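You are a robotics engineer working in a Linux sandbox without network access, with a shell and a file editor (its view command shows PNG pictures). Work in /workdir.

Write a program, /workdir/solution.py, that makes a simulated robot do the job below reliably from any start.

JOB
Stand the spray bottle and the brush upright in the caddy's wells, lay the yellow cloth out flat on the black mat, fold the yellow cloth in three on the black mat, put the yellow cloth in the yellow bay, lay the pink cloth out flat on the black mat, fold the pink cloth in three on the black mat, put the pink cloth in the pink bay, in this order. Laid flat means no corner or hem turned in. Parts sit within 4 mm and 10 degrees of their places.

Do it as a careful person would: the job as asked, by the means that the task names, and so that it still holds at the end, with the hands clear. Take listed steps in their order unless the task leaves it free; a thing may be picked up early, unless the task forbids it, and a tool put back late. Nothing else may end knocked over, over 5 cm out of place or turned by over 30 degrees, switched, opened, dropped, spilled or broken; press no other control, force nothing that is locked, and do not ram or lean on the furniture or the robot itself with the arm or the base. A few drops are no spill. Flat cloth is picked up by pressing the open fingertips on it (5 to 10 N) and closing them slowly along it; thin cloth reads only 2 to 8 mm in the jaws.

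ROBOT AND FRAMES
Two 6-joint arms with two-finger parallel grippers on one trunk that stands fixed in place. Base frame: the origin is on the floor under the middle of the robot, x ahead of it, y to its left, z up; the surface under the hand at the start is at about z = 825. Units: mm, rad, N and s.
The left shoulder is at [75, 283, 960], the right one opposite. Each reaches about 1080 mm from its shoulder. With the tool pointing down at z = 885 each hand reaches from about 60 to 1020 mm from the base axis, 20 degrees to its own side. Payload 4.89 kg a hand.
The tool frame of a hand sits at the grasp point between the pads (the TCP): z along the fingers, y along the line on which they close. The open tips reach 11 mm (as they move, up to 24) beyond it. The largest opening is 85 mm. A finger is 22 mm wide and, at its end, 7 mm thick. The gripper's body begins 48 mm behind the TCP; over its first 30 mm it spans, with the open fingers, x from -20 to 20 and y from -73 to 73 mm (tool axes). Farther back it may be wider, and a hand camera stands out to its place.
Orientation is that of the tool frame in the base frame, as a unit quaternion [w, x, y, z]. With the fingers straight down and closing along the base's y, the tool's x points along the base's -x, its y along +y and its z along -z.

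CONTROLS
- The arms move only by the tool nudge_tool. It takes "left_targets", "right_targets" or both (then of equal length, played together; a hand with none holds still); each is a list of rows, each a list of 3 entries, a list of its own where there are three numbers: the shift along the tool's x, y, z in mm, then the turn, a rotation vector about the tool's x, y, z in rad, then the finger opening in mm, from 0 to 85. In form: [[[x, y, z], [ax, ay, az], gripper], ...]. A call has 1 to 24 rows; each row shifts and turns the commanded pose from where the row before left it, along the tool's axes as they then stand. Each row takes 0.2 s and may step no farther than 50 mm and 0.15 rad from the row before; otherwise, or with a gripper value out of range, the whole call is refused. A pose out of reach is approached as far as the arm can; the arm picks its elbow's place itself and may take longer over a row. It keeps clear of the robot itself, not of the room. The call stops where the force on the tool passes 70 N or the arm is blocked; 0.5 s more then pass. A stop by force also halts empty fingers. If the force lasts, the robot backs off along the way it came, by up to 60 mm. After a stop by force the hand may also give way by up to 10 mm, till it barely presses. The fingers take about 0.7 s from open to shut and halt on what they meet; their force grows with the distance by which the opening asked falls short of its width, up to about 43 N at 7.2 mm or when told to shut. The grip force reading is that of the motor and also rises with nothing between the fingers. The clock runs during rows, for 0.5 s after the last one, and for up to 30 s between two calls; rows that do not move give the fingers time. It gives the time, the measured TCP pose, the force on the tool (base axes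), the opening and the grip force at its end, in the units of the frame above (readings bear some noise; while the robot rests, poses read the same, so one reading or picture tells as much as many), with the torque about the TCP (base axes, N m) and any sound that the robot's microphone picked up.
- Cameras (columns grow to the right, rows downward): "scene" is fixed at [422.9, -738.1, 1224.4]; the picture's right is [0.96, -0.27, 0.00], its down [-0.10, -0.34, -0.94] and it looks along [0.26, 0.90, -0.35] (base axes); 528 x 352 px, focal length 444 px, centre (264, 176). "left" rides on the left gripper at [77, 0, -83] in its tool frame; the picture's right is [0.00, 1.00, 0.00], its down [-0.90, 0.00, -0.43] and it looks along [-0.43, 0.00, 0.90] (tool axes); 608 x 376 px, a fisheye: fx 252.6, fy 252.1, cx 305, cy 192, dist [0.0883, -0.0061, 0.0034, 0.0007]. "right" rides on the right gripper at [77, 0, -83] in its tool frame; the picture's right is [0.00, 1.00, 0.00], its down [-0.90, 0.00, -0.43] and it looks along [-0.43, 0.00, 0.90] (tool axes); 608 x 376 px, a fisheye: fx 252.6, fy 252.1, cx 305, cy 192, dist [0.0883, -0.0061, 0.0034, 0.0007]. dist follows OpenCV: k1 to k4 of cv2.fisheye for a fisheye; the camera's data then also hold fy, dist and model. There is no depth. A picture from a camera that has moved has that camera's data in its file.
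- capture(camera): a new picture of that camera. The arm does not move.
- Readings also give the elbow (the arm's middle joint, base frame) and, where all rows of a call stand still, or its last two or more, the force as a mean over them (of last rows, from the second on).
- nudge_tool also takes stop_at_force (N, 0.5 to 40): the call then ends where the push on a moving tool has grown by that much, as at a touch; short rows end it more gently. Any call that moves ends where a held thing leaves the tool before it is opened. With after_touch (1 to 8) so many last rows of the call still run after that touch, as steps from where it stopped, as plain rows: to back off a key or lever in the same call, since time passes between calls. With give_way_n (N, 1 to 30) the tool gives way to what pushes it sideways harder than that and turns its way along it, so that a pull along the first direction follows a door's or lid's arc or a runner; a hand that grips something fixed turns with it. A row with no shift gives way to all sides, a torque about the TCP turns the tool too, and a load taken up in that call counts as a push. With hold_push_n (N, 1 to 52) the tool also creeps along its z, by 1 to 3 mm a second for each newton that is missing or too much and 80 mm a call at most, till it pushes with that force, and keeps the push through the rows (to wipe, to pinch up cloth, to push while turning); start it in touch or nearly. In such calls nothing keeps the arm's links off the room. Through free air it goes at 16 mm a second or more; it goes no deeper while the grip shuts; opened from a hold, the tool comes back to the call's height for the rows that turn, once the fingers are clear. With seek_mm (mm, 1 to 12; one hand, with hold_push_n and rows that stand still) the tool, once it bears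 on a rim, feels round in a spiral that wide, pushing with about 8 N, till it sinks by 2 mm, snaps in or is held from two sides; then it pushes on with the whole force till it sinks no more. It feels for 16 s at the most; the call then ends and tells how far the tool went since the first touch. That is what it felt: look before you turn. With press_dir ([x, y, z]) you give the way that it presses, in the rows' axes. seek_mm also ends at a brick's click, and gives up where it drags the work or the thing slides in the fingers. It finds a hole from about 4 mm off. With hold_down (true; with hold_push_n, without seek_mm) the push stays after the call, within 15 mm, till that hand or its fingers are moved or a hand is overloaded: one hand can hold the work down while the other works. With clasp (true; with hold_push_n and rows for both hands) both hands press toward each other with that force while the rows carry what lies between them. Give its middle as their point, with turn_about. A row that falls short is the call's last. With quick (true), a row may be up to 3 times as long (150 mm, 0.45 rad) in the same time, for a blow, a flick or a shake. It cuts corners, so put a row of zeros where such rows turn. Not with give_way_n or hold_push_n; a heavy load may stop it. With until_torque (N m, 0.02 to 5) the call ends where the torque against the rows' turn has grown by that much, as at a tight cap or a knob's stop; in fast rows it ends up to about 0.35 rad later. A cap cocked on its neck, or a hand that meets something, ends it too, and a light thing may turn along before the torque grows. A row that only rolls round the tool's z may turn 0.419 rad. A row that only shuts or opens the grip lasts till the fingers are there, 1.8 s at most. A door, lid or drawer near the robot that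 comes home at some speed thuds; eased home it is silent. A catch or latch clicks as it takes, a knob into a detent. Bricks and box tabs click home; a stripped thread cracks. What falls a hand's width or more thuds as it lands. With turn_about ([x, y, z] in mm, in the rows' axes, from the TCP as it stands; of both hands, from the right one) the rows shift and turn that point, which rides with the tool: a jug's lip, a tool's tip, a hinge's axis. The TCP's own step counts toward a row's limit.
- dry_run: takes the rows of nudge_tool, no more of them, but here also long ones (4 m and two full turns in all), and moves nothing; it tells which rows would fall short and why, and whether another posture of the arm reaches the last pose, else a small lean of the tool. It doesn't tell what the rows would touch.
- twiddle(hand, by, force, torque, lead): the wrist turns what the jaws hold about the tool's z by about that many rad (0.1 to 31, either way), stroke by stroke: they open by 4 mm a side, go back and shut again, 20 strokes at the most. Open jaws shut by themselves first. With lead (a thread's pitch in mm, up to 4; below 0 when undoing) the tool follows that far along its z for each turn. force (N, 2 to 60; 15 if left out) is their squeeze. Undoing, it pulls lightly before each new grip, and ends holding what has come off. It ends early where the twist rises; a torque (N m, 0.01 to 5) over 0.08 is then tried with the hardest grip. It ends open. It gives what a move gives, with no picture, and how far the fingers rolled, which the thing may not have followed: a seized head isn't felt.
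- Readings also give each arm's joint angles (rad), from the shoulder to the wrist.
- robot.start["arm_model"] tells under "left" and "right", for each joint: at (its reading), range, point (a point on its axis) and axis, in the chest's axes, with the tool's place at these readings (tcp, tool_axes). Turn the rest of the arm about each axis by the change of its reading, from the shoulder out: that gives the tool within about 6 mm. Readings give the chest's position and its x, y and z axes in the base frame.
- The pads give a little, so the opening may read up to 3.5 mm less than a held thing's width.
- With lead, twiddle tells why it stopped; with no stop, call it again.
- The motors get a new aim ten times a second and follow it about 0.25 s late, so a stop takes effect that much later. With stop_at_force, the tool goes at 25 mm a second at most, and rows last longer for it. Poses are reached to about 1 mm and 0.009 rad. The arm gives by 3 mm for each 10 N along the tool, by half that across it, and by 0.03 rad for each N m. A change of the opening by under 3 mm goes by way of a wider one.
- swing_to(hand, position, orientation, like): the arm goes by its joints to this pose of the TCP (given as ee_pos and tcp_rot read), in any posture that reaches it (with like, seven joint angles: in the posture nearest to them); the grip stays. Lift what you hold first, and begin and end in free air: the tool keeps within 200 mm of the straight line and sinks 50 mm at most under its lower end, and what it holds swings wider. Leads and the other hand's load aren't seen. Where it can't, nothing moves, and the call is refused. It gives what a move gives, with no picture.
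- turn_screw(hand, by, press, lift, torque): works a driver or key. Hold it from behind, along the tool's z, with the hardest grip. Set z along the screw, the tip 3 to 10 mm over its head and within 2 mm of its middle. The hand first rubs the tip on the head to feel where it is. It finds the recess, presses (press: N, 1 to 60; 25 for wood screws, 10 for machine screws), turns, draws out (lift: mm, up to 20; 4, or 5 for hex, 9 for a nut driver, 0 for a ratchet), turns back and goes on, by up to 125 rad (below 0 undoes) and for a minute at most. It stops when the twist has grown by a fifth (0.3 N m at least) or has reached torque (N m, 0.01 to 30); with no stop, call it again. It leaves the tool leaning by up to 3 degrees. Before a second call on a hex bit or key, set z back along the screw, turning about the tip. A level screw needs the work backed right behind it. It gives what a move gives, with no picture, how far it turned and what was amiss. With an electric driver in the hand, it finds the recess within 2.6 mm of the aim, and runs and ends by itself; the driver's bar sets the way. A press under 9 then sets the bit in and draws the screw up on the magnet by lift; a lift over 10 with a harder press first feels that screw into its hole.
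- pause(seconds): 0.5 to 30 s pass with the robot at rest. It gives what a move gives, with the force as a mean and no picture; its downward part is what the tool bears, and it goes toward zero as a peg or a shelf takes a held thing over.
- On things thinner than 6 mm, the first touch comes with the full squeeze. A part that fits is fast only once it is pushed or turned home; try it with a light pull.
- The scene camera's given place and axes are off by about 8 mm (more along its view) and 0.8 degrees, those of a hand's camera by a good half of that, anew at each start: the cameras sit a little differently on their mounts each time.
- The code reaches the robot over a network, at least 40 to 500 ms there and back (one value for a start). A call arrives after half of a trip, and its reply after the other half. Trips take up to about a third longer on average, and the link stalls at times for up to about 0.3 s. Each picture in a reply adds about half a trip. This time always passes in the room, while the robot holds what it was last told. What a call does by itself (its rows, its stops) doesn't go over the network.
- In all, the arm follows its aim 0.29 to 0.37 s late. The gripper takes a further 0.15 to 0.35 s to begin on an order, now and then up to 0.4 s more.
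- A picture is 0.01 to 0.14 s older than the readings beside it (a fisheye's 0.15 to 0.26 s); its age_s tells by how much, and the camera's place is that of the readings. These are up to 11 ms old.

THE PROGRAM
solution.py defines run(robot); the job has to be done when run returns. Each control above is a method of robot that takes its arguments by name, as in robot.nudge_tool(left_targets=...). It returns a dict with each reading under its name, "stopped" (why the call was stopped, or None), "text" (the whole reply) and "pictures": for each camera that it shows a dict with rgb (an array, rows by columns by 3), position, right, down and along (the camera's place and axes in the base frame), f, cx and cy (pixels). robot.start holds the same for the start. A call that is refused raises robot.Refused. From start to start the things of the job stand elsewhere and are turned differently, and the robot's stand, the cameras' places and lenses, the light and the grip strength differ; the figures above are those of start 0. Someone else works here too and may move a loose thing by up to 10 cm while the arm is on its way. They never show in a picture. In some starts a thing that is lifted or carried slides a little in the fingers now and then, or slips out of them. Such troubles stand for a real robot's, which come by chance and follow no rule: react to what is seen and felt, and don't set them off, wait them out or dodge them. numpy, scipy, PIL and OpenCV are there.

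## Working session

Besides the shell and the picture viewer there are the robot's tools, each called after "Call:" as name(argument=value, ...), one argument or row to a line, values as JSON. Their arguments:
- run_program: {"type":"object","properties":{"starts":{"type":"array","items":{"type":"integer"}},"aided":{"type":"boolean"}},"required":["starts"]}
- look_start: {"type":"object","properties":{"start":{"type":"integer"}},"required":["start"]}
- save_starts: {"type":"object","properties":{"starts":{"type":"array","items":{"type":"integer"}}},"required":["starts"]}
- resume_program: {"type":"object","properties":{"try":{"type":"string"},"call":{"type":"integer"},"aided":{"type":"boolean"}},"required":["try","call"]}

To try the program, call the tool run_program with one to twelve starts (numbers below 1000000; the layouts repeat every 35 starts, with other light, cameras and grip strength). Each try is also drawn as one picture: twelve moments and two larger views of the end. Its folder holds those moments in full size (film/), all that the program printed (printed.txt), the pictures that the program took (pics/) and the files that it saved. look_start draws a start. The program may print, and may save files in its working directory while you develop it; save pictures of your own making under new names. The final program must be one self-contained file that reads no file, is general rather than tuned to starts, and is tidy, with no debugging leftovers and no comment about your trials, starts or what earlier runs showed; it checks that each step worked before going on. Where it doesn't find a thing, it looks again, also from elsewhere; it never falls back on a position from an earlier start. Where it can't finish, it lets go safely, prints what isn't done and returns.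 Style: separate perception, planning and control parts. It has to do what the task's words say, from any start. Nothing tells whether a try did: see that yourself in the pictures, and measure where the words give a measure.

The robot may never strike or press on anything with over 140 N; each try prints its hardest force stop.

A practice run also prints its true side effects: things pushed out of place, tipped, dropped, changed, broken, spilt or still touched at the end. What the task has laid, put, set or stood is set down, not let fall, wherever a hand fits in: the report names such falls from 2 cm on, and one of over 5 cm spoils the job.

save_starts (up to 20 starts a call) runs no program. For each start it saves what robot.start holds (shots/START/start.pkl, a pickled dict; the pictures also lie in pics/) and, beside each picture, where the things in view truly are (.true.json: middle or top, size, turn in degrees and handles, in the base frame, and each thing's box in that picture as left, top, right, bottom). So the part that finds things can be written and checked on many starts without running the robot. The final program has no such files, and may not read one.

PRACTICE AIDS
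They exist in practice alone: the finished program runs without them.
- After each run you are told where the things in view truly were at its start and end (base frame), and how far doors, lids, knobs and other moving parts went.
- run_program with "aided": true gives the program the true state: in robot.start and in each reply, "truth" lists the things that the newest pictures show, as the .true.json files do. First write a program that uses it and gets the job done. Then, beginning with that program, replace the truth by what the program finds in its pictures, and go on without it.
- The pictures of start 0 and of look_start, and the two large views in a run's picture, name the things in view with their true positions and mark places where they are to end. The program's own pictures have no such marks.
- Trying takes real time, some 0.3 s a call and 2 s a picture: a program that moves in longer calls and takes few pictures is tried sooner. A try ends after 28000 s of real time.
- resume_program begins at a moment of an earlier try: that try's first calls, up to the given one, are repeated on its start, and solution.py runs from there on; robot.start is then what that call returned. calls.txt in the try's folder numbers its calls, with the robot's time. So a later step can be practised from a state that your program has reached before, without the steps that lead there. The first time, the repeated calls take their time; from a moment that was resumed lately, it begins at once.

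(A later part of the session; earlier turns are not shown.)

```bash
cd /workdir; cat src/40_control.py src/41_bench.py src/43_cloth_hands.py
```

```text
# ----------------------------------------------------------------------------
# Control: the two hands
# ----------------------------------------------------------------------------

MAX_ROWS, ROW_TURN = 24, 0.145
GIVE = 0.3                      # mm that the arm yields along the tool for each newton


class Hands:
    """Moves the hands to poses in the base frame and keeps the latest readings."""

    def __init__(self, robot):
        self.robot, self.reading = robot, robot.start
        self.aim = {h: self._measured(h, min(self.width(h), OPEN)) for h in HANDS}
        self.mount_error = {h: np.zeros(6) for h in HANDS}

    def pos(self, hand):
        return np.array(self.reading[hand + "_ee_pos"], float) + TIP * self.axes(hand)[:, 2]

    def axes(self, hand):
        w, x, y, z = self.reading[hand + "_tcp_rot"]
        return Rotation.from_quat([x, y, z, w]).as_matrix()

    def width(self, hand):
        return float(self.reading[hand + "_gripper_width"])

    def force(self, hand):
        return np.array(self.reading[hand + "_ft_force"], float)

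    def look(self, hand):
        picture = self.robot.capture(camera=hand)["pictures"][hand]
        return View(picture, hand, self.width(hand), self.mount_error[hand])

    def move(self, goals, step=45.0, rest=0, **options):
        """Takes each hand through its poses, both in step. False if the move ended early."""
        return self.play(self.paths(goals, step, rest), **options)

    def paths(self, goals, step=45.0, rest=0):
        goals = {h: [g] if isinstance(g, Pose) else list(g) for h, g in goals.items()}
        at = {h: self.aim[h] for h in goals}
        paths = {h: [] for h in goals}
        for leg in range(max(len(g) for g in goals.values())):
            to = {h: Pose(*(old if new is None else new for old, new in zip(at[h], g[min(leg, len(g) - 1)])))
                  for h, g in goals.items()}
            rows = int(np.ceil(max(self._rows_needed(at[h], to[h], step) for h in goals)))
            for h in goals:
                paths[h] += [blend(at[h], to[h], k / rows)._replace(grip=to[h].grip) for k in range(1, rows + 1)]
            at = to
        return {h: path + path[-1:] * rest for h, path in paths.items()}

    def least_gap(self, paths):
        """How near the hands come to each other on these paths."""
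        rows = len(next(iter(paths.values())))
        return min(gap_between(*(paths[h][k] if h in paths else self.aim[h] for h in HANDS)) for k in range(rows))

    @staticmethod
    def _rows_needed(a, b, step):
        return max(norm(b.p - a.p) / step, np.hypot(b.yaw - a.yaw, norm(b.lean - a.lean)) / ROW_TURN, 1)

    def play(self, paths, **options):
        DEBUG_gap(self, paths)
        for first in range(0, len(next(iter(paths.values()))), MAX_ROWS):
            part = {h: path[first:first + MAX_ROWS] for h, path in paths.items()}
            rows = {h + "_targets": self._rows(h, path) for h, path in part.items()}
            self.reading = self.robot.nudge_tool(**rows, **options)
            arrived = [self._follow(h, path, options) for h, path in part.items()]
            if self.reading["stopped"] or not all(arrived):
                DEBUG_stop(self, part, arrived)
                return False
        return True

    def press(self, paths, push, **options):
        """Plays paths while the hands keep pushing straight down."""
        options["hold_push_n"] = push
        if len(paths) == 1:
            (hand,) = paths
            options["press_dir"] = (-UP @ tool_axes(self.aim[hand])).tolist()
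        return self.play(paths, **options)

    def _rows(self, hand, path):
        rows, last = [], self.aim[hand]
        for pose in path:
            back = tool_axes(last).T
            turn = Rotation.from_matrix(back @ tool_axes(pose)).as_rotvec()
            rows.append([(back @ (tcp(pose) - tcp(last))).tolist(), turn.tolist(), float(np.clip(pose.grip, 0, OPEN))])
            last = pose
        return rows

    def _measured(self, hand, grip):
        yaw, lean = yaw_and_lean(self.axes(hand))
        return Pose(self.pos(hand), wrap(yaw, arm_heading(hand, self.pos(hand))), grip, lean)

    def _follow(self, hand, path, options):
        """Keeps the aim in step with the robot's commanded pose. False if the hand fell short."""
        end = path[-1]
        here = self._measured(hand, end.grip)
        askew = Rotation.from_matrix(tool_axes(end).T @ self.axes(hand)).magnitude()
        pressed = "hold_push_n" in options
        arrived = (norm(end.p - here.p) < 15.0 or pressed) and askew < 0.06
        DEBUG_follow(self, hand, path, here, askew, options)
        if self.reading["stopped"] or not arrived:
            self.aim[hand] = end._replace(p=here.p) if askew < 0.02 else here
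        elif pressed:
            self.aim[hand] = end._replace(p=here.p - GIVE * self.force(hand)[2] * UP)
        elif norm(self.force(hand)) < 4.0 and norm(end.p - here.p) > 1.5:
            self.aim[hand] = end._replace(p=here.p)
        else:
            self.aim[hand] = end
        return arrived


# ----------------------------------------------------------------------------
# Control: getting about over the table
# ----------------------------------------------------------------------------

PARKED = {LEFT: (-150.0, 330.0), RIGHT: (60.0, -310.0)}


class Bench:
    """The hands at work over the mat."""

    def __init__(self, hands, mat):
        self.hands, self.mat = hands, mat

    def where(self, hand):
        return self.mat.local(self.hands.aim[hand].p)

    def parked(self, hand):
        p = self.mat.world(PARKED[hand], 200.0)
        middle = arm_heading(hand, p)
        return Pose(p, np.clip(self.hands.aim[hand].yaw, middle - 2.2, middle + 2.2), OPEN, UPRIGHT)

    def alone(self, hand, goal):
        """Takes one hand to a pose and the other out of its way."""
        self.travel({hand: goal, OTHER[hand]: self.parked(OTHER[hand])})

    def _route(self, hand, goal, detour=0.0):
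        """Up, across and down to a pose; a detour leads round by a place farther from the other hand."""
        aim, here, there = self.hands.aim[hand], self.where(hand), self.mat.local(goal.p)
        if norm((there - here)[:2]) < 45 and abs(goal.yaw - aim.yaw) < 0.5 and not detour:
            return [goal]
        other = self.where(OTHER[hand])[:2]
        start, end = (self.mat.world(p[:2] + detour * unit(p[:2] - other), max(p[2], CLEAR)) for p in (here, there))
        return [within_reach(hand, aim._replace(p=start)), within_reach(hand, goal._replace(p=end)), goal]

    def travel(self, goals):
        """Takes hands to their poses: together, or one by one where they would meet."""
        orders = ([list(goals)], [[h] for h in goals], [[h] for h in reversed(goals)])
        ways = [(order, detour) for detour in (0.0, 40.0, 90.0) for order in orders]
        least = min(LEAST_GAP, gap_between(*(self.hands.aim[h] for h in HANDS))) - 2
        way = next((way for way in ways if self._gap_on(goals, *way) >= least), None)
        if way is None and len(goals) == 2:
            self.hands.move({h: self._route(h, self.parked(h), 40.0) for h in HANDS})
            way = max(ways, key=lambda way: self._gap_on(goals, *way))
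        if way is None:
            way = max(ways, key=lambda way: self._gap_on(goals, *way))
        if self._gap_on(goals, *way) < least - 12:
            raise Failed("the hands are in each other's way")
        for group in way[0]:
            self.hands.move({h: self._route(h, goals[h], way[1]) for h in group})

    def _gap_on(self, goals, order, detour):
        hands, start, gaps = self.hands, dict(self.hands.aim), []
        for group in order:
            paths = hands.paths({h: self._route(h, goals[h], detour) for h in group})
            gaps.append(hands.least_gap(paths))
            hands.aim.update({h: path[-1] for h, path in paths.items()})
        hands.aim = start
        return min(gaps)


# ----------------------------------------------------------------------------
# Control: handling cloth
# ----------------------------------------------------------------------------

PINCH_PUSH, STROKE_PUSH = 8.0, 3.0
LEAST_CLOTH, ONE_PLEAT = 1.0, 3.3       # openings: below the first the jaws are empty
STRIP_HEIGHT, STRIP_LEAN, STRIP_RELEASE = 105.0, deg(20), 22.0


class ClothHands(Bench):
    """Pinches, lays and smooths cloth. held has the pinch of each hand that holds some."""

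    def __init__(self, hands, planner):
        super().__init__(hands, planner.mat)
        self.planner, self.held = planner, {}

    def grip(self, hand):
        """A hand's pinch as the hand now stands."""
        pinch, aim = self.held[hand], self.hands.aim[hand]
        return pinch._replace(at=self.where(hand)[:2], inward=turned(pinch.inward, aim.yaw - pinch.yaw), yaw=aim.yaw,
                              lean=aim.lean, bisector=turned(pinch.bisector, aim.yaw - pinch.yaw))

    def holding(self):
        """Whether every hand still has its cloth; those that have not are struck off."""
        lost = [h for h in self.held if self.hands.width(h) < LEAST_CLOTH]
        for hand in lost:
            del self.held[hand]
        return not lost

    def _at(self, hand, h, shift=(0.0, 0.0)):
        """The present place, shifted along the mat, with the fingertips h over it."""
        return Pose(self.mat.world(self.where(hand)[:2] + shift, h + 11 * np.sin(norm(self.hands.aim[hand].lean))))

    def _work_jaws(self, openings, shifts, push):
        """Goes through openings while pressing down; each hand shifts by so much per mm of opening."""
        paths = {}
        for hand, shift in shifts.items():
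            start = self.hands.aim[hand]
            paths[hand] = [start] * 3
            for k, opening in enumerate(openings):
                creep = 0.03 * (k % 2) * U          # rows that move keep to their time
                offset = self.mat.along(shift * (opening - start.grip) + creep)
                sink = tip_rise(opening) - tip_rise(start.grip)
                paths[hand].append(start._replace(p=start.p + offset - sink * UP, grip=opening))
        self.hands.press(paths, push)

    def pinch(self, pinches, floor=0.0):
        """Presses open fingertips on the cloth and draws the outer one in. True if all hold it."""
        self.travel({h: self.planner.pose(p, 40.0) for h, p in pinches.items()})
        self.hands.move({h: self.planner.pose(p, floor + 4.0) for h, p in pinches.items()}, step=20.0)
        opening = max(p.opening for p in pinches.values())
        self._work_jaws(np.r_[np.linspace(opening, 0, 9)[1:], 0, 0, 0],
                        {h: -p.inward / 2 for h, p in pinches.items()}, PINCH_PUSH)
        say(self.hands, ' shut', *pinches)
        self.held.update(pinches)
        self.hands.move({h: self._at(h, floor + 14.0)._replace(lean=p.lean) for h, p in pinches.items()}, step=10.0)
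        say(self.hands, ' pinched', *pinches)
        return self.holding()

    def _lift_off(self, hands):
        self.hands.move({h: Pose(self.hands.aim[h].p + 45 * UP) for h in hands}, step=25.0)
        for hand in hands:
            self.held.pop(hand, None)
            DEBUG_snap(self.hands, hand, 'off')

    def let_go(self, hands):
        """Lowers what the hands hold, opens them and lifts them off."""
        if hands:
            self.hands.move({h: self._at(h, 12.0) for h in hands})
            self.hands.move({h: Pose(grip=45.0) for h in hands})
            self._lift_off(hands)

    def undo_pinch(self, hands, floor=0.0, extra=14.0):
        """Sets a pinched rim down with its edge outward and draws the pleat out flat."""
        if not hands:
            return
        grips = {h: self.grip(h) for h in hands}
        self.hands.move({h: [self._at(h, floor + z, d * g.inward) for d, z in ((0.0, 11.0), (8.0, 3.0))]
                         for h, g in grips.items()}, step=8.0)
        self.stroke({h: -8.0 * g.inward for h, g in grips.items()})
        opening = max(g.opening for g in grips.values()) + extra
        self._work_jaws(np.r_[np.linspace(0, opening, 10)[1:], opening, opening],
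                        {h: -g.inward / 2 for h, g in grips.items()}, STROKE_PUSH)
        self._lift_off(hands)

    def sweep_open(self, hands, floor=0.0):
        """Lets go of a rim that was turned over and brushes its edge on, away from the cloth."""
        if hands:
            self.hands.move({h: self._at(h, floor + 5) for h in hands}, step=8.0)
            self.hands.move({h: Pose(grip=30.0) for h in hands})
            self.hands.move({h: self._at(h, floor + 5, 55 * self.grip(h).inward) for h in hands}, step=8.0)
            self._lift_off(hands)

    def stroke(self, shifts):
        """Slides fingertips that nearly touch along the surface while they press on it."""
        goals = {h: Pose(self.hands.aim[h].p + self.mat.along(shift)) for h, shift in shifts.items()}
        paths = self.hands.paths(goals, step=6.0)
        self.hands.press({h: [self.hands.aim[h]] * 3 + path for h, path in paths.items()}, STROKE_PUSH)

    def slide(self, moves, floor=0.0):
        """Presses shut fingertips on the cloth and draws it along: by hand, a place and a shift."""
        poses = {}
        for hand, (at, shift) in moves.items():
            yaw = self.planner.free_yaw(hand, (at, at + shift), self.hands.aim[hand].yaw)
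            poses[hand] = Pose(self.mat.world(at, 40.0), yaw, 0.0, UPRIGHT)
        self.travel(poses)
        self.hands.move({h: self._at(h, floor + 4.0) for h in moves}, step=20.0)
        self.stroke({h: shift for h, (_, shift) in moves.items()})
        self.hands.move({h: self._at(h, 30.0) for h in moves}, step=25.0)

    def trail_out(self, turn):
        """Lets the cloth hang from the left hand and draws it out along the table."""
        world, (u, v, h), aim = self.mat.world, self.where(LEFT), self.hands.aim[LEFT]
        rise = [aim._replace(p=world((u, v), max(h, 60.0))),
                Pose(world((0.2 * u, v), max(h, 190.0)), aim.yaw + 0.3 * turn, 0.0, UPRIGHT),
                Pose(world((10, -60), 360.0), aim.yaw + turn, 0.0, UPRIGHT)]
        lane = (((15, -110), 360.0), ((15, -110), 326.0), ((8, 0), 271.0), ((-10, 215), 46.0), ((-10, 245), 21.0))
        if self.hands.move({LEFT: [within_reach(LEFT, pose) for pose in rise]}):
            self.hands.move({LEFT: [Pose(world(*stage)) for stage in lane]}, step=35.0)
        say(self.hands, ' trailed', LEFT)
        return self.holding()

    def _hoist(self, lay):
        """Lifts the cloth with both hands and swings it to the start of its lane."""
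        lane, start = lay.lane, {h: self.where(h)[:2] for h in HANDS}
        middle, hem = (start[LEFT] + start[RIGHT]) / 2, start[LEFT] - start[RIGHT]
        swing = wrap(heading(lane.left) - heading(hem))
        along, top = lane.way[0]
        goals = {h: [] for h in HANDS}
        for t, rise in ((0.1, 0.33), (0.3, 0.67), (0.6, 0.95), (1.0, 1.0)):
            centre = middle * (1 - t) + (along * lane.drag + (lane.middle @ lane.left) * lane.left) * t
            half = direction(heading(hem) + swing * t) * norm(hem) / 2
            for h in HANDS:
                aim = self.hands.aim[h]
                pose = Pose(self.mat.world(centre + SIDE[h] * half, top * rise), aim.yaw + lay.turns[h] * t, 0.0,
                            turned(aim.lean, swing * t))
                goals[h].append(within_reach(h, pose))
        self.hands.move(goals)
        return self.holding()

    def lay_out(self, lay):
        """Lifts the cloth, draws it taut between the hands and lays it down along the lane."""
        lane, hands = lay.lane, self.hands
        middle = (lay.ends[LEFT] + lay.ends[RIGHT]) / 2

        def stage(span, along, height, across=lane.left):
            at = along * lane.drag + (middle @ lane.left) * lane.left
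            poses = {h: hands.aim[h]._replace(p=self.mat.world(at + SIDE[h] * span / 2 * across, height)) for h in HANDS}
            upright = {h: within_reach(h, pose._replace(lean=UPRIGHT)) for h, pose in poses.items()}
            return upright if gap_between(upright[LEFT], upright[RIGHT]) > 0 else poses

        if self._hoist(lay):
            hands.move({h: Pose(pose.p) for h, pose in stage(CLOTH_SIDE + 10, *lane.way[0]).items()}, step=3.0, stop_at_force=1.2)
        span = norm(hands.pos(LEFT) - hands.pos(RIGHT)) - 7
        say(hands, ' taut %.0f' % span, LEFT, RIGHT)
        end, across = middle @ lane.drag, unit(lay.ends[LEFT] - lay.ends[RIGHT])
        stages = [stage(span, *point) for point in lane.way[1:]]
        stages += [stage(span, end - 45, 45.0, across), stage(span, end, 16.0, across)]
        for _ in HANDS:
            if hands.move({h: [poses[h] for poses in stages] for h in HANDS}, step=28.0):
                break
            stages = [poses for poses in stages if poses[LEFT].p[2] < hands.aim[LEFT].p[2]] or stages[-1:]
        say(hands, ' laid', LEFT, RIGHT)
        return self.holding()

    def set_down(self):
        """Releases cloth that was drawn along: a single pleat is drawn flat, a bunch is let go."""
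        if len(self.held) == 2 and gap_between(*(self.hands.aim[h]._replace(lean=UPRIGHT) for h in HANDS)) < 2:
            self._release([RIGHT])
            self.travel({RIGHT: self.parked(RIGHT)})
        self._release(list(self.held))

    def _release(self, hands):
        if any(self.hands.aim[h].lean.any() for h in hands):
            self.hands.move({h: Pose(lean=UPRIGHT) for h in hands})
        self.undo_pinch([h for h in hands if self.hands.width(h) < ONE_PLEAT or self.held[h].trust > SURE])
        self.let_go([h for h in hands if h in self.held])

    def turn_over(self, hinge, drag, floor):
        """Carries the held hem over a line through hinge and lets it go on the far side."""
        goals = {}
        for hand in HANDS:
            at = self.where(hand)[:2]
            radius = (hinge - at) @ drag
            goals[hand] = [Pose(self.mat.world(at + drag * (radius * (1 - np.cos(t)) - 6 * t / np.pi),
                                               floor + 6 + 0.8 * radius * np.sin(t)))
                           for t in np.linspace(0, np.pi, 9)[1:]]
        self.hands.move(goals, step=15.0)
        say(self.hands, ' flipped', LEFT, RIGHT)
        kept = self.holding()
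        self.sweep_open(list(self.held), floor)
        return kept

    def carry_strip(self, bay, places, turn):
        """Takes folded cloth that hangs from its edge to a bay; places are the hands' own there."""
        goals = {}
        for hand, place in places.items():
            aim, over = self.hands.aim[hand], bay.world(place + 35 * U, STRIP_HEIGHT)
            lean = lean_to_reach(hand, over - 40 * UP, bay.along(U)[:2], STRIP_LEAN * bay.along(U)[:2])
            goals[hand] = [Pose(self.mat.world(self.where(hand)[:2] + 15 * U, 60.0)),
                           Pose(self.mat.world((90.0, self.mat.local(over)[1]), STRIP_HEIGHT), aim.yaw + turn),
                           Pose(over, lean=lean)]
        self.hands.move(goals, step=25.0)
        say(self.hands, ' over', LEFT, RIGHT)
        for h in HANDS: DEBUG_snap(self.hands, h, 'carry')
        return self.holding()

    def bed_strip(self, bay, places):
        """Lays the hanging cloth down in the bay, lets its edge fall outward and draws the fingers off."""
        hands, goals = self.hands, {}
        for hand, place in places.items():
            aim = hands.aim[hand]
            low = 3.0 + (STRIP_RELEASE / 2 + 7) * np.sin(norm(aim.lean))
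            goals[hand] = [Pose(bay.world(place + ahead * U, low + height),
                                lean=lean_to_reach(hand, bay.world(place + ahead * U, low + height), bay.along(U)[:2],
                                                   STRIP_LEAN * bay.along(U)[:2]))
                           for ahead, height in ((35, 52), (20, 24), (9, 7), (0, 0))]
        hands.move(goals, step=10.0, stop_at_force=10.0)
        say(hands, ' bedded', LEFT, RIGHT)
        hands.move({h: Pose(grip=STRIP_RELEASE) for h in places})
        for h in HANDS: DEBUG_snap(self.hands, h, 'open')
        hands.move({h: Pose(hands.aim[h].p + 30 * unit(UP - 0.6 * np.r_[hands.aim[h].lean, 0])) for h in places}, step=8.0)
        self._lift_off(list(places))
```

```bash
cd /workdir; cat src/50_scene.py src/52_cloth_job.py dev/dbg.py dev/e12.py dev/lg.sh dev/pick.py dev/b.sh
```

```text
# ----------------------------------------------------------------------------
# The job: getting to know the table
# ----------------------------------------------------------------------------

# Each hand's poses (place, height, heading on the mat) for pictures that measure its camera's mount.
MOUNT_VIEWS = ((LEFT, (-40, 60), 206, 90), (LEFT, (0, -50), 125, -75), (RIGHT, (60, 0), 206, 15), (RIGHT, (-50, 0), 125, 165))


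class Scene:
    """The mat and the caddy, and what the hands have to keep clear of."""

    def __init__(self, hands):
        self.hands = hands
        self.mat = self._measure_mat()
        self.bench = Bench(hands, self.mat)
        self.obstacles = Obstacles(None)
        self.wells = {}

    def _measure_mat(self):
        hands = self.hands
        views = [View(hands.robot.start["pictures"][h], h, hands.width(h)) for h in HANDS]
        for shift in ((0, 0), (60, 80), (60, -160), (-120, 80)):
            if any(shift):
                hands.move({h: Pose(hands.aim[h].p + np.r_[shift, 0]) for h in HANDS})
                views = [hands.look(h) for h in HANDS]
            mat = find_mat(views)
            if mat is None:
                continue
            bench = Bench(hands, mat)
            for hand, place, height, turn in MOUNT_VIEWS:
                bench.alone(hand, Pose(mat.world(place, height), mat.yaw + deg(turn), OPEN, UPRIGHT))
                views.append(hands.look(hand))
            mat, mounts, scatter = fit_mounts(views, mat)
            log("CAL", mat.origin.round(2).tolist(), ",", round(float(np.degrees(mat.yaw)), 3), ",", [mounts[h].round(5).tolist() for h in HANDS], "#", scatter); say(hands, "cal")
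            if scatter < 1.0:
                hands.mount_error = mounts
                return mat
        raise Failed("the mat was not found")

    def floor_at(self, p):
        """The height of the table, the mat or the caddy's floor under a point; None off the table."""
        place = self.mat.local(p)[:2]
        if place.min() < TABLE_EDGE - 10 or place.max() > 520:
            return None
        if (np.abs(self.obstacles.caddy.local(p)[:2]) < CADDY_SIZE / 2).all():
            return self.obstacles.caddy.origin[2]
        return self.mat.origin[2] if np.abs(place).max() < MAT_SIDE / 2 else TABLE_Z

    def measure_caddy(self, over=(17.0, -30.0)):
        """Looks down on the caddy, which stands loose, and notes where it and its wells now are."""
        known = self.obstacles.caddy
        places = [self.mat.world(place) for place in ((300, 0), (300, 140), (200, -60), (380, 20))]
        for place in ([known.world(over)] if known else []) + places:
            pose = Pose(np.r_[place[:2], self.mat.origin[2] + 231], self.mat.yaw, OPEN, UPRIGHT)
            self.bench.alone(RIGHT, within_reach(RIGHT, pose))
            view = self.hands.look(RIGHT)
            caddy = (known and fit_caddy(view, known)) or find_caddy(view)
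            if caddy:
                log('CADDY', caddy.origin.round(1), round(np.degrees(caddy.yaw), 2))
                self.obstacles.caddy, self.caddy_view = caddy, view
                return view
        raise Failed("the caddy was not found")


# ----------------------------------------------------------------------------
# The job: one cloth from its heap to its bay
# ----------------------------------------------------------------------------

MOST_LAYS, MOST_ROUNDS = 14, 4
SEARCH_PLACES = ((0.0, 290.0), (200.0, 310.0), (0.0, 0.0), (100.0, 400.0))
HEM_OPENING, HEM_INSET, HEM_MARGIN = 32.0, 16.0, 18.0
FIRST_FLAP, STRIP_WIDTH = 78.0, 84.0
STRIP_MARGIN, THREE_LAYERS = 28.0, 3.0


class ClothJob:
    def __init__(self, scene, colour):
        self.scene, self.hands, self.mat, self.colour = scene, scene.hands, scene.mat, colour
        self.planner = Planner(scene.mat, scene.obstacles)
        self.work = ClothHands(scene.hands, self.planner)
        self.rng, self.last_seen = np.random.default_rng(VAR), None

    # Looking

    def _on_table(self, u, v):
        """Where cloth can lie outside the caddy, whose floors have the cloths' colours."""
        local = self.planner.obstacles.caddy.local(self.mat.world(np.stack([u, v], -1)))
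        return (u > -175) & (np.abs(local[..., :2]) > CADDY_SIZE / 2 + 1).any(-1)

    def _look(self, centre, looks):
        """The cloth's outline in a picture from above a place."""
        hand = RIGHT if centre[1] < 170 else LEFT
        centre = np.asarray(centre, float)
        goals = {hand: self.planner.view(hand, centre, looks if hand == RIGHT else (U,), self.hands.aim[hand].yaw)}
        if OTHER[hand] not in self.work.held:
            goals[OTHER[hand]] = self.work.parked(OTHER[hand])
        self.work.travel(goals)
        outline = find_cloth(self.hands.look(hand), self.mat, self.colour, self._on_table, centre)
        if outline: log('view', _n[0], 'area %.0f' % outline.area, 'hid %d' % outline.hidden.sum(), [(int(k.at[0]), int(k.at[1]), int(100 * k.trust)) for k in outline.corners if k.trust > 0.1])
        return outline

    def survey(self):
        """The cloth's whole outline, looked for where it was last and then everywhere."""
        for place in ([] if self.last_seen is None else [self.last_seen]) + list(SEARCH_PLACES):
            outline = self._look(place, (U, -U) if 80 < place[1] else (U, V, -U, -V))
            if outline is None:
                continue
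            if outline.hidden.sum() > 10 or norm(outline.centre - place) > 110:
                long_way = np.argmax(np.ptp(outline.points, axis=0))
                outline = self._look(outline.centre, ((V, -V), (U, -U))[long_way]) or outline
            self.last_seen = outline.centre
            return outline
        raise Failed(f"the {self.colour} cloth was not found")

    # Laying out

    def lay_flat(self):
        """Lays the cloth out, again and again, till it is seen to lie flat; gives its box."""
        vain = 0
        for _ in range(MOST_LAYS):
            box = Box(self.survey())
            if box.spread():
                box, vain = self._smooth(box), 0
            if box.flat() or DEBUG_enough(self, box):
                return box
            vain += 1
            self._lay_anew(box.outline, vain % 3 > 0)
        raise Failed(f"the {self.colour} cloth would not lie flat")

    def _lay_anew(self, outline, by_hem):
        """Takes the cloth by both ends of a hem, at once or one by one, and lays it out."""
        work = self.work
        lay = by_hem and self.planner.hem(outline, self.rng)
        if lay:
            log('HEM', [(p.at.round(), round(p.trust, 2)) for p in lay.pinches.values()], lay.lane.drag, kinds(lay))
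            self._take(lay.pinches)
        else:
            pinch = self.planner.single(outline, self.rng)
            if pinch is None:
                raise Failed(f"the {self.colour} cloth lies out of reach")
            log('ONE', pinch.at.round(), round(pinch.trust, 2), np.degrees(norm(pinch.lean)).round())
            work.travel({RIGHT: work.parked(RIGHT)})
            self._take({LEFT: pinch})
        for offset in deg([0, 50, -50]):
            if list(work.held) != [LEFT]:
                break
            work.travel({RIGHT: work.parked(RIGHT)})
            self.last_seen = np.array([0.0, 130.0])
            if not work.trail_out(self.planner.trail_turn(work.grip(LEFT), offset)[0]) or work.held[LEFT].trust < 0.45:
                break
            lay = self._take_second((0.0, 0.0), (V,), True)
            if lay and lay.lane is DIAGONAL_LANE:
                work.lay_out(lay)
                work.let_go([h for h in work.held if h == RIGHT])
                lay = LEFT in work.held and self._take_second((60.0, 0.0), (U, V), False)
        if len(work.held) == 2:
            work.lay_out(lay)
            self.last_seen = np.zeros(2)
        work.set_down()

    def _take(self, pinches):
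        """Pinches corners; a hand that comes up empty looks again and tries once more."""
        if self.work.pinch(pinches):
            return
        for hand in [h for h in pinches if h not in self.work.held]:
            old = pinches[hand]
            self.hands.move({hand: self.planner.pose(old, 70.0)._replace(grip=OPEN)})
            outline = find_cloth(self.hands.look(hand), self.mat, self.colour, self._on_table, old.at, 110)
            near = [c for c in (outline.corners if outline else []) if norm(c.at - old.at) < 50]
            corner = max(near, key=lambda c: c.trust, default=None)
            options = self.planner.corner_pinches(hand, corner, len(pinches) == 1) if corner else []
            options = [p for p in options if abs(p.yaw - old.yaw) < 0.5]
            log('RETRY', hand, corner and round(corner.trust, 2), len(options))
            if options:
                self.work.pinch({hand: old._replace(at=options[0].at + 3 * old.inward)})

    def _take_second(self, place, looks, may_be_opposite):
        """Takes another corner with the right hand while the left holds one; gives the lay for the two."""
        outline = self._look(place, looks)
        lay = outline and self.planner.second(outline, self.work.grip(LEFT), may_be_opposite)
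        if lay:
            log('DIAG' if lay.lane is DIAGONAL_LANE else 'SECOND', lay.pinches[RIGHT].at.round(), round(lay.pinches[RIGHT].trust, 2), 'd', round(norm(lay.pinches[RIGHT].at - lay.pinches[LEFT].at)), lay.lane.drag, kinds(lay), np.degrees(norm(lay.pinches[LEFT].lean)).round())
            self.hands.move({LEFT: Pose(lean=lay.pinches[LEFT].lean)})
            self._take({RIGHT: lay.pinches[RIGHT]})
        return lay if RIGHT in self.work.held else None

    def _smooth(self, box):
        """Rolls out the turned corners of a spread cloth and draws it square on the mat; gives its last box."""
        unrolled = []
        for attempt in range(7):
            DEBUG_box(self, box)
            blunt = box.blunt_corners()
            if box.flat() or not box.spread() or len(blunt) > 2 or attempt == 6 or any(unrolled.count(s) > 1 for s in blunt):
                break
            if blunt and (attempt or box.outline.area > 0.93 * CLOTH_SIDE ** 2):
                signs = min(blunt, key=unrolled.count)
                log('UNROLL', signs, box.creased_at(signs))
                moves = unrolling_moves(box, signs, box.creased_at(signs))
                unrolled.append(signs)
            else:
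                moves = smoothing_moves(box)
                log('SLIDE', [(h[0], at.round(), d.round()) for h, (at, d) in moves.items()])
            self.work.slide(moves)
            self.last_seen = np.zeros(2)
            box = Box(self.survey())
        return box

    # Folding

    def fold_in_three(self, box):
        """Folds both sides of the flat cloth over its middle; gives the strip's box, None if a fold went wrong."""
        for side, floor, width in ((-1, 2.0, CLOTH_SIDE - FIRST_FLAP), (1, 4.0, STRIP_WIDTH)):
            across = -side * box.axes[0]
            rims = {h: Corner(box.hem_point(side, SIDE[h] * (box.size[1] / 2 - HEM_MARGIN)), across, 1.0) for h in HANDS}
            pinches = self.planner.pair(rims, HEM_INSET, HEM_OPENING)
            if not self.work.pinch(pinches):
                self.work.pinch({h: p._replace(at=p.at + 6 * across) for h, p in pinches.items() if h not in self.work.held})
            if len(self.work.held) < 2:
                self.work.undo_pinch(list(self.work.held))
                return None
            self.work.turn_over(box.point((side * (width - box.size[0] / 2), 0)), across, floor)
            self.last_seen = box.centre
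            box = Box(self.survey())
            log('FOLDED', box.centre.round(), box.size.round(), round(np.degrees(box.angle), 1), round(box.misfit(), 1), box.folded_to(width))
            if not box.folded_to(width) and not DEBUG_lenient(self):
                return None
        return box

    # Putting away

    def _bay(self):
        caddy = self.scene.obstacles.caddy
        return Frame(caddy.world(BAYS[self.colour]), caddy.yaw)

    def _scoop(self, box):
        """Takes the strip's near edge with all its layers: the outer fingers start on the mat beside it."""
        a, b = box.axes
        pinches = {}
        for hand in HANDS:
            rim = Corner(box.hem_point(-1, SIDE[hand] * (box.size[1] / 2 - STRIP_MARGIN)), a, 1.0)
            options = self.planner.pinches(hand, rim, SCOOP_OPENING / 2 - 2, SCOOP_OPENING)
            pinch = min(options, key=lambda p: direction(p.yaw - self.mat.yaw) @ b)
            pinches[hand] = pinch._replace(lean=SCOOP_LEAN * self.mat.along(a)[:2])
        log('STRIP', SCOOP_OPENING, SCOOP_LEAN)
        self.work.pinch(pinches, floor=5.0)
        for h in HANDS: DEBUG_snap(self.hands, h, 'scoop')
        return min(self.hands.width(h) for h in HANDS) > THREE_LAYERS

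    def _strip_in_bay(self):
        """Looks down on the bay; gives the strip that lies there, if any."""
        self.scene.measure_caddy(BAYS[self.colour] + 77 * U)
        strip = find_strip(self.scene.caddy_view, self._bay())
        log('INBAY', strip and (strip.centre.round(1), strip.size.round(), round(np.degrees(strip.angle), 1)))
        return strip

    def put_away(self, box):
        """Carries the strip to its bay. True if it is seen to lie there."""
        work = self.work
        self.scene.measure_caddy()
        for _ in range(3):
            if self._scoop(box):
                break
            work.undo_pinch(list(work.held), 4.0, 2.0)
            box = Box(self.survey())
            log('AGAIN', box.centre.round(), box.size.round(), round(box.misfit(), 1))
            if not box.folded_to(STRIP_WIDTH) and not DEBUG_lenient(self):
                return False
        else:
            return False
        bay = self._bay()
        places = {h: (work.where(h)[:2] - box.centre) @ box.axes.T - SIDE[h] * V for h in HANDS}
        work.carry_strip(bay, places, bay.yaw - self.mat.yaw - box.angle)
        work.bed_strip(bay, places)
        strip = self._strip_in_bay()
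        if strip and norm(strip.centre) > 2.5:
            log('NUDGE')
            at = self.mat.local(bay.world(strip.centre))[:2]
            work.slide({RIGHT: (at, self.mat.local(bay.origin)[:2] - at)}, 8.0)
            strip = self._strip_in_bay()
        return True

    def do(self):
        for _ in range(MOST_ROUNDS):
            box = self.lay_flat(); say(self.hands, 'FLAT %s' % box.flat())
            box = self.fold_in_three(box)
            if box and self.put_away(box):
                return
        raise Failed(f"the {self.colour} cloth could not be folded and put in its bay")

import time, json, os
T0 = time.time()
def truth(r, name):
    for t in r.get('truth') or []:
        if t['name'] == name: return t
def log(*a):
    with open('log.txt', 'a') as f: print(*a, file=f)
def say(H, tag, *hs):
    r = H.reading
    log(tag, 't', r['t'], *[f"{h[0]} w{r[h + '_gripper_width']}" for h in hs], 'wall %.0f' % (time.time() - T0))
def load_view(f, hand=None, opening=85, mount=np.zeros(6)):
    p = json.load(open(f[:-4] + '.json')); p['rgb'] = cv2.imread(f)[..., ::-1].copy()
    return View(p, hand or ('left' if 'left' in f else 'right'), opening, mount)
np.set_printoptions(precision=2, suppress=True, linewidth=160)
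_n = [0]
def DEBUG_outline(rgb, grid, o, tag=''):
    img = np.ascontiguousarray(rgb[..., ::-1]); step = grid[0, 1, 0] - grid[0, 0, 0]
    px = lambda p: (int((p[0] - grid[0, 0, 0]) / step), int((grid[0, 0, 1] - p[1]) / step))
    for p in o.points[::6]: cv2.circle(img, px(p), 1, (255, 255, 0))
    for p in o.points[o.hidden]: cv2.circle(img, px(p), 1, (255, 0, 255))
    for k in o.corners:
        cv2.line(img, px(k.at - 3 * k.inward), px(k.at - 14 * k.inward), (0, 0, 255), 2)
        cv2.putText(img, '%d' % (100 * k.trust), px(k.at - 22 * k.inward), 0, 1.1, (0, 200, 0), 3)
    cv2.putText(img, 'A=%d' % (o.area / 100), (5, img.shape[0] - 10), 0, 1.2, (0, 0, 255), 2)
    _n[0] += 1
    cv2.imwrite('top_%02d%s.jpg' % (_n[0], tag), img)

def DEBUG_stop(H, part, arrived):
    st = H.reading['stopped']
    if st and 'as much as was asked' in st: return
    log('  !! SHORT', st, *[(h, p[-1].p.round(), round(float(np.degrees(p[-1].yaw))), H.pos(h), round(float(np.degrees(H.aim[h].yaw)))) for h, p in part.items()], H.reading['text'].split('chest axes')[-1][50:])
def variant(robot):
    x = round(float(robot.start['pictures']['left']['position'][0]))
    return {517: 0, 485: 1, 482: 2, 483: 2, 305: 3, 545: 4, 477: 5}.get(x, 0)
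def DEBUG_follow(H, hand, path, here, askew, options):
    with open('follow.txt', 'a') as f:
        print(H.reading['t'], hand, 'err', (here.p - path[-1].p).round(1), 'askew %.3f' % askew, 'laststep %.0f' % (norm(path[-1].p - path[-2].p) if len(path) > 1 else -1), 'F', H.force(hand), options, bool(H.reading['stopped']), file=f)
def DEBUG_gap(H, paths):
    g = H.least_gap(paths)
    if g < 10: log('  !! GAP', round(g), 't', H.reading['t'])
_s = [0]
def DEBUG_snap(H, hand, tag):
    _s[0] += 1; cv2.imwrite('s%02d_%s_%s.jpg' % (_s[0], hand[0], tag), H.look(hand).rgb[40:310, 155:455, ::-1])

def DEBUG_level(H, hands, idle):
    for h in hands:
        ax = direction(H.aim[h].yaw)
        log('   lvl', h[0], 'tilt %.1f' % (1000 * H.axes(h)[2, 1]), 'tq %.0f' % ((H.torque(h) - idle[h])[:2] @ ax), 'Fz %.1f' % H.force(h)[2], 'z %.1f' % (H.pos(h)[2] - 827 + tip_rise(H.aim[h].grip)))
def variant(robot): return int(robot.start['pictures']['left']['rgb'].astype(int).sum()) % 1009

def DEBUG_caddy(m, n, p, grow):
    side = {}
    for mi, ni, pi in zip(m, n, p): side.setdefault(('yp'[int(pi[0] > 0)], int(ni[0]), int(ni[1])), []).append(mi)
    log('   caddyfit grow %.2f' % grow, {''.join(map(str, k)): (round(float(np.median(v)), 1), len(v)) for k, v in sorted(side.items())})
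def DEBUG_well(thing, circle, good): log('   wellfit', thing.name, circle.round(2), good.sum())

def DEBUG_strip(view, pixels, x, a, b):
    log('   stripfit', x, round(a, 2), b)
    _s[0] += 1; im = view.rgb[..., ::-1].copy(); cv2.imwrite('bay%02d.png' % _s[0], im)
def DEBUG_box(J, box):
    log('BOX', box.centre.round(), box.size.round(), round(np.degrees(box.angle), 1), [round(box.missing(s)) for s in BOX_CORNERS], [int(100 * box.tip(s).trust) for s in BOX_CORNERS], round(box.misfit(), 1), 'cr', len(box.outline.creases), 'A %.3f' % (box.outline.area / CLOTH_SIDE ** 2))
def kinds(lay): return ''.join('Q' if abs(turned(lay.pinches[h].inward, lay.turns[h]) @ lay.lane.left) > 0.7 else 'P' for h in HANDS)
def DEBUG_drop(*a): return False

def DEBUG_enough(J, box):
    t = J.hands.reading['t'] - J.t0
    if t > 300 and not box.spread(): raise Failed('time')
    return t > 220 and box.spread()
def DEBUG_lenient(J): return True
def run(robot):
    global VAR, SCOOP_OPENING, SCOOP_LEAN
    VAR = variant(robot)
    H = Hands(robot)
    try:
        S = Scene(H); J = ThingsJob(S)
        for thing in THINGS:
            J.stand_in_well(thing); say(H, 'DONE ' + thing.name)
        for k, colour in enumerate(DYES):
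            if H.reading['t'] > 470: break
            SCOOP_OPENING, SCOOP_LEAN = (24.0, 30.0, 36.0)[(VAR + k) % 3], (0.04, 0.12)[VAR // 3 % 2]
            log('CLOTH', colour); J = ClothJob(S, colour); J.t0 = H.reading['t']; J.do(); say(H, 'DONE ' + colour)
    except Failed as e: log('FAILED', e)
    say(H, 'end')
#!/bin/bash
# lg.sh run start... : compact cloth log
r=$1; shift
for s in "$@"; do echo -n "== $s: "; sed -n '/CLOTH/,$p' runs/${r}_start$s/log.txt | grep -v 'caddyfit\|CADDY\| shut\| trailed\| laid\|stripfit\| flipped\| over \| bedded' | sed -E 's/wall [0-9]*//; s/^view ([0-9]+).*/#\1/; s/ t [0-9.]+ ([lr] )/ \1/; s/array|np.float64//g; s/\.([] ,])/\1/g; s/[(),]//g; s/ +/ /g; s/\[ /[/g; s/^SLIDE.*/SL/; s/^ pinched/p/; s/^BOX (\[[^]]*\]) (\[[^]]*\]) [-0-9.]+ (\[[^]]*\]) (\[[^]]*\]) ([0-9.]+) cr ([0-9]+) A 0?/B\3\4 m\5 c\6 /; s/ [lr] w/ /g; s/^ taut ([0-9]+).*/T\1/; s/^(HEM|ONE|DIAG|SECOND) \[\[?[-0-9 ]*\]/\1/' | cut -c1-${W:-70} | tr '\n' ';'; echo; done
import sys,cv2,numpy as np
# pick.py run size cols  start:k,k,k ...
run,sz,cols=sys.argv[1],int(sys.argv[2]),int(sys.argv[3]); ims=[]
for a in sys.argv[4:]:
    s,ks=a.split(':')
    for k in ks.split(','):
        im=cv2.imread(f'runs/{run}_start{s}/top_{int(k):02d}.jpg'); n=im.shape[0]; c=int(n*0.2)
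        im=cv2.resize(im[c:n-c,c:n-c],(sz,sz),interpolation=cv2.INTER_AREA); cv2.putText(im,f'{s}:{k}',(2,13),0,0.45,(255,255,255),1); ims.append(im)
while len(ims)%cols: ims.append(0*ims[0])
cv2.imwrite('/tmp/a.png',np.vstack([np.hstack(ims[k:k+cols]) for k in range(0,len(ims),cols)]))
#!/bin/bash
cd /workdir; dev/build.sh src/[0-9]*.py "$@"
```

```bash
cd /workdir; W=90 dev/lg.sh 017 1053 1059 1052; ls runs/017_start1059 | head -80; ls runs/017_start1059/film
```

```text
== 1053: CLOTH yellow;#5;ONE 0.64 0.0;p 2.5 ;#6;DIAG 0.45 d 237 [-1 -0] QQ 0.0;p 3.7 ;T248;#7;SECOND 0.91 d 186 [0 1] PP 0.0;p 2.3 ;T189;#8;B[5 6 5 13][53 75 95 97] m32.0 c205 .939;SL;#9;B[7 3 3 2][48 93 97 91] m12.9 c0 .989;SL;#10;B[3 4 2 3][55 90 96 92] m3.3 c0 1.012;FLAT True t 248.1 ;p 2.4 2.0 ;#11;FOLDED [28 7] [170 249] -1.1 5.9 True;p 2.4 2.5 ;#12;#13;FOLDED [-16 8] [82 258] -3.2 8.4 True;STRIP 36.0 0.12;p 3.3 2.2 ;#14;AGAIN [-34 13] [87 253] 13.7;STRIP 36.0 0.12;p 5.9 3.1 ;INBAY [9.7 -5.9] [85 250] 4.3;NUDGE;INBAY [9.4 -5.5] [87 251] 4.4;DONE yellow t 379.6 ;CLOTH pink;#15;#16;ONE 0.89 0.0;p 2.5 ;#17;DIAG 0.8 d 221 [-1 -0] QQ 0.0;p 2.4 ;T249;#18;SECOND 0.95 d 200 [0 1] PP 0.0;p 2.3 ;T205;#19;B[1 4 3 -8][93 93 37 84] m24.9 c0 .908;SL;#20;B[2 2 8 -4][94 96 73 85] m12.6 c0 .952;SL;#21;B[-2 3 0 -2][95 97 70 83] m10.2 c0 .944;SL;#22;B[-1 2 6 -2][91 95 89 91] m8.8 c0 .965;SL;#23;B[-2 3 2 -2][96 96 74 87] m9.3 c0 .953;SL;#24;B[-1 2 6 -2][93 96 89 89] m7.4 c0 .971;SL;#25;B[-2 3 1 -2][92 97 78 81] m8.7 c0 .952;HEM 0.78 [101 -99] 0.97] [1 0] PP;p 2.2 2.1 ;T190;#26;#27;B[-1 8 6 1][96 88 38 91] m16.2 c0 .944;SL;#28;#29;B[0 3 11 1][96 95 88 88] m13.0 c0 .982;SL;#30;#31;B[-2 4 4 0][91 92 74 87] m8.6 c0 .962;SL;#32;#33;B[-1 3 8 0][94 95 91 92] m9.3 c0 .980;SL;#34;#35;B[-2 4 4 0][0 94 75 93] m7.6 c0 .961;UNROLL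 -1 -1 False;#36;#37;B[-1 4 4 0][93 93 81 89] m7.9 c0 .957;SL;#38;#39;B[-1 3 9 0][93 95 91 93] m9.6 c0 .979;FLAT False t 686.3 ;p 2.4 1.5 ;#40;FOLDED [47 2] [170 244] -8.5 11.2 False;p 2.4 2.4 ;#41;FOLDED [-31 11] [78 245] 0.2 20.7 False;STRIP 24.0 0.12;p 2.7 3.0 ;#42;#43;AGAIN [-35 13] [75 252] 38.5;STRIP 24.0 0.12;p 4.3 3.2 ;INBAY [6.5 -0.7] [68 249] -0.6;NUDGE;INBAY [6.6 -1.4] [70 248] -2.7;DONE pink t 823.8 ;end t 823.8 ;
== 1059: CLOTH yellow;#5;ONE 0.67 0.0;p 2.4 ;#6;DIAG 0.55 d 236 [-1 -0] QQ 0.0;p 2.9 ;T248;#7;SECOND 0.96 d 190 [0 1] PP 0.0;p 1.2 ;T201;#8;B[1 0 1 8][97 98 85 70] m13.4 c156 .952;SL;#9;B[2 1 -1 3][95 98 80 81] m3.8 c0 .985;FLAT True t 219.5 ;p 2.8 3.0 ;#10;FOLDED [31 10] [168 246] -8.1 13.6 False;p 2.7 2.8 ;#11;FOLDED [-25 16] [79 255] -15.3 4.5 True;STRIP 30.0 0.12;p 3.1 3.9 ;INBAY [4.7 -4.3] [75 250] -3.9;NUDGE;INBAY [4.3 -4.4] [75 250] -3.8;DONE yellow t 305.1 ;CLOTH pink;#12;#13;ONE 0.93 0.0;p 2.3 ;#14;DIAG 0.74 d 237 [-1 -0] QQ 0.0;p 1.9 ;T248;#15;SECOND 0.96 d 198 [1 0] PP 0.0;p 2.0 ;T202;#16;B[2 10 2 0][85 7 75 96] m11.9 c104 .979;UNROLL 1 -1 True;#17;#18;B[6 -8 8 -11][92 56 76 45] m9.5 c436 .922;SL;#19;B[1 0 4 -2][91 88 78 80] m2.6 c0 1.007;FLAT True t 421.7 ;p 2.8 2.9 ;#20;#21;FOLDED [55 -12] [155 247] -8.9 4.5 True;p 2.7 2.9 ;#22;FOLDED [24 -1] [85 252] -12.9 7.2 True;STRIP 36.0 0.12;p 3.2 2.1 ;#23;AGAIN [43 -3] [85 249] 13.3;STRIP 36.0 0.12;p 3.5 3.1 ;INBAY [4.7 1.2] [84 249] -1.7;NUDGE;INBAY [4 1.2] [85 249] -1.0;DONE pink t 534.5 ;end t 534.5 ;
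== 1052: CLOTH yellow;#5;ONE 0.64 0.0;p 2.6 ;#6;SECOND 0.61 d 175 [-0 -1] QP 0.0;p 2.8 ;T174;#7;#8;HEM 0.95 [108 6] 0.83] [0 1] PP;p 1.6 2.9 ;T219;#9;#10;B[5 4 -4 1][87 92 95 74] m12.3 c89 .940;SL;#11;#12;B[7 1 -2 -1][87 95 92 59] m9.5 c0 .944;SL;#13;#14;B[2 2 -3 1][95 89 93 80] m9.9 c0 .966;SL;#15;B[4 0 -2 0][93 97 94 63] m8.7 c0 .949;SL;#16;#17;B[2 2 -3 0][97 97 93 87] m8.5 c0 .971;SL;#18;#19;B[3 0 -2 0][98 97 94 86] m8.6 c0 .958;SL;#20;#21;B[2 2 -3 0][96 97 95 80] m8.1 c0 .976;HEM 0.94 [110 -116] 0.97] [1 0] PP;p 2.3 2.0 ;T202;#22;B[3 2 11 3][96 77 84 68] m12.8 c5 .969;SL;#23;B[3 3 4 3][98 79 94 62] m4.9 c0 1.006;FLAT True t 350.0 ;p 2.8 2.9 ;#24;FOLDED [36 11] [167 251] -0.8 6.8 True;p 2.9 3.0 ;#25;#26;FOLDED [-2 10] [90 255] -0.7 3.7 True;STRIP 36.0 0.12;p 3.6 2.1 ;#27;AGAIN [12 11] [80 253] 4.9;STRIP 36.0 0.12;p 6.4 7.4 ;INBAY [11.8 0.2] [76 248] 0.3;NUDGE;INBAY [11.3 -0.2] [76 249] -0.0;DONE yellow t 466.3 ;CLOTH pink;#28;#29;ONE 0.87 6.0;p 2.7 ;#30;#31;DIAG 0.72 d 240 [-1 -0] QQ 0.0;p 2.4 ;T251;#32;SECOND 0.96 d 201 [0 1] PP 0.0;p 2.3 ;T208;#33;B[0 2 0 3][81 95 45 76] m14.8 c13 .934;SL;#34;B[1 1 1 2][93 98 93 84] m3.4 c0 1.001;FLAT True t 579.6 ;p 2.8 2.7 ;#35;FOLDED [29 1] [169 249] -0.2 3.7 True;p 1.9 2.5 ;#36;#37;FOLDED [-8 -1] [92 255] -0.7 8.5 True;STRIP 24.0 0.12;p 1.4 1.7 ;#38;#39;AGAIN [-8 -2] [88 256] 5.3;STRIP 24.0 0.12; !! SHORT stopped in row 2 right hand: the held thing left the tool; the commanded pose is;stopped in row 2 right hand: the held thing left the tool; the commanded pose is now the m;p 2.1 0.0 ;#40;#41;AGAIN [2 -2] [84 255] 6.3;STRIP 24.0 0.12;p 2.1 2.3 ;#42;#43;AGAIN [-7 -5] [93 254] 5.5;#44;HEM 0.9 [-22 -105] 0.88] [1 0] PP;p 0.0 2.6 ;RETRY left 0.83 1;p 2.6 ;T209;#46;ONE 0.97 0.0;p 2.4 ;#47;SECOND 0.93 d 183 [-0 -1] QP 0.0;p 6.4 ;T193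;#48;#49;FAILED time;end t 828.1 ;
bay16.png
bay17.png
bay37.png
bay38.png
calls.txt
film
film.png
follow.txt
log.txt
pics
printed.txt
s01_r_off.jpg
s02_l_off.jpg
s03_r_off.jpg
s04_l_off.jpg
s05_r_off.jpg
s06_l_off.jpg
s07_r_off.jpg
s08_l_scoop.jpg
s09_r_scoop.jpg
s10_l_carry.jpg
s11_r_carry.jpg
s12_l_open.jpg
s13_r_open.jpg
s14_l_off.jpg
s15_r_off.jpg
s18_r_off.jpg
s19_l_off.jpg
s20_r_off.jpg
s21_l_off.jpg
s22_r_off.jpg
s23_l_off.jpg
s24_r_off.jpg
s25_l_scoop.jpg
s26_r_scoop.jpg
s27_l_off.jpg
s28_r_off.jpg
s29_l_scoop.jpg
s30_r_scoop.jpg
s31_l_carry.jpg
s32_r_carry.jpg
s33_l_open.jpg
s34_r_open.jpg
s35_l_off.jpg
s36_r_off.jpg
solution.py
top_01.jpg
top_02.jpg
top_03.jpg
top_04.jpg
top_05.jpg
top_06.jpg
top_07.jpg
top_08.jpg
top_09.jpg
top_10.jpg
top_11.jpg
top_12.jpg
top_13.jpg
top_14.jpg
top_15.jpg
top_16.jpg
top_17.jpg
top_18.jpg
top_19.jpg
top_20.jpg
top_21.jpg
top_22.jpg
top_23.jpg
00_0s.png
01_28s.png
02_60s.png
03_86s.png
04_115s.png
05_150s.png
06_177s.png
07_220s.png
08_277s.png
09_346s.png
10_436s.png
11_535s.png
```

View /workdir/start0/pics/000_scene.png

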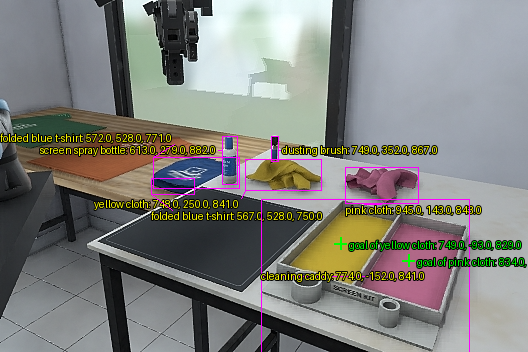

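```bash
cd /workdir; python3 dev/pick.py 017 330 5 1053:10,11,13,14,21 1059:9,10,11,21,22 1052:23,24,26,35,37; python3 - <<'E'
import json,glob
f=sorted(glob.glob('/workdir/shots/0/pics/*scene*.true.json')+glob.glob('/workdir/shots/0/*.true.json'))
print(f); print(open(f[0]).read()[:3000])
E
```

```text
['/workdir/shots/0/pics/000_scene.true.json']
{"time_s": 0.0, "things": [{"name": "screen spray bottle", "centre": [613.0, 279.0, 882.0], "size": [34.0, 34.0, 114.0], "yaw": 19.0, "tilt": 0, "foot_top_z": [825.0, 939.0], "box": [222, 136, 237, 184]}, {"name": "dusting brush", "centre": [749.0, 352.0, 867.0], "size": [19.0, 19.0, 85.0], "yaw": -40.0, "tilt": 0, "foot_top_z": [825.0, 910.0], "box": [271, 136, 278, 161]}, {"name": "yellow cloth", "centre": [748.0, 250.0, 841.0], "corners": [[829.0, 225.0, 836.0], [697.0, 320.0, 829.0], [656.0, 303.0, 826.0], [767.0, 170.0, 833.0]], "top_z": 874.0, "box": [245, 159, 321, 190]}, {"name": "black mat", "top": [541.0, 42.0, 827.0], "size": [306.0, 306.0], "yaw": -135.0}, {"name": "yellow bay", "top": [749.0, -93.0, 829.0], "size": [114.0, 280.0], "yaw": -45.0}, {"name": "pink cloth", "centre": [945.0, 143.0, 843.0], "corners": [[1048.0, 145.0, 841.0], [929.0, 243.0, 826.0], [869.0, 169.0, 842.0], [921.0, 54.0, 837.0]], "top_z": 876.0, "box": [345, 167, 418, 203]}, {"name": "pink bay", "top": [834.0, -177.0, 829.0], "size": [114.0, 280.0], "yaw": -45.0}, {"name": "folded blue t-shirt", "centre": [572.0, 528.0, 771.0], "size": [215.0, 244.0, 21.0], "yaw": -44.0, "tilt": 0, "foot_top_z": [761.0, 781.0], "box": [153, 157, 239, 188]}, {"name": "folded blue t-shirt", "centre": [567.0, 528.0, 750.0], "size": [215.0, 244.0, 21.0], "yaw": -46.0, "tilt": 0, "foot_top_z": [738.0, 762.0], "box": [151, 178, 194, 194]}, {"name": "cleaning caddy",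 "centre": [774.0, -152.0, 841.0], "size": [244.0, 338.0, 32.0], "yaw": -45.0, "tilt": 0, "foot_top_z": [825.0, 857.0], "box": [261, 199, 469, 352]}]}
```

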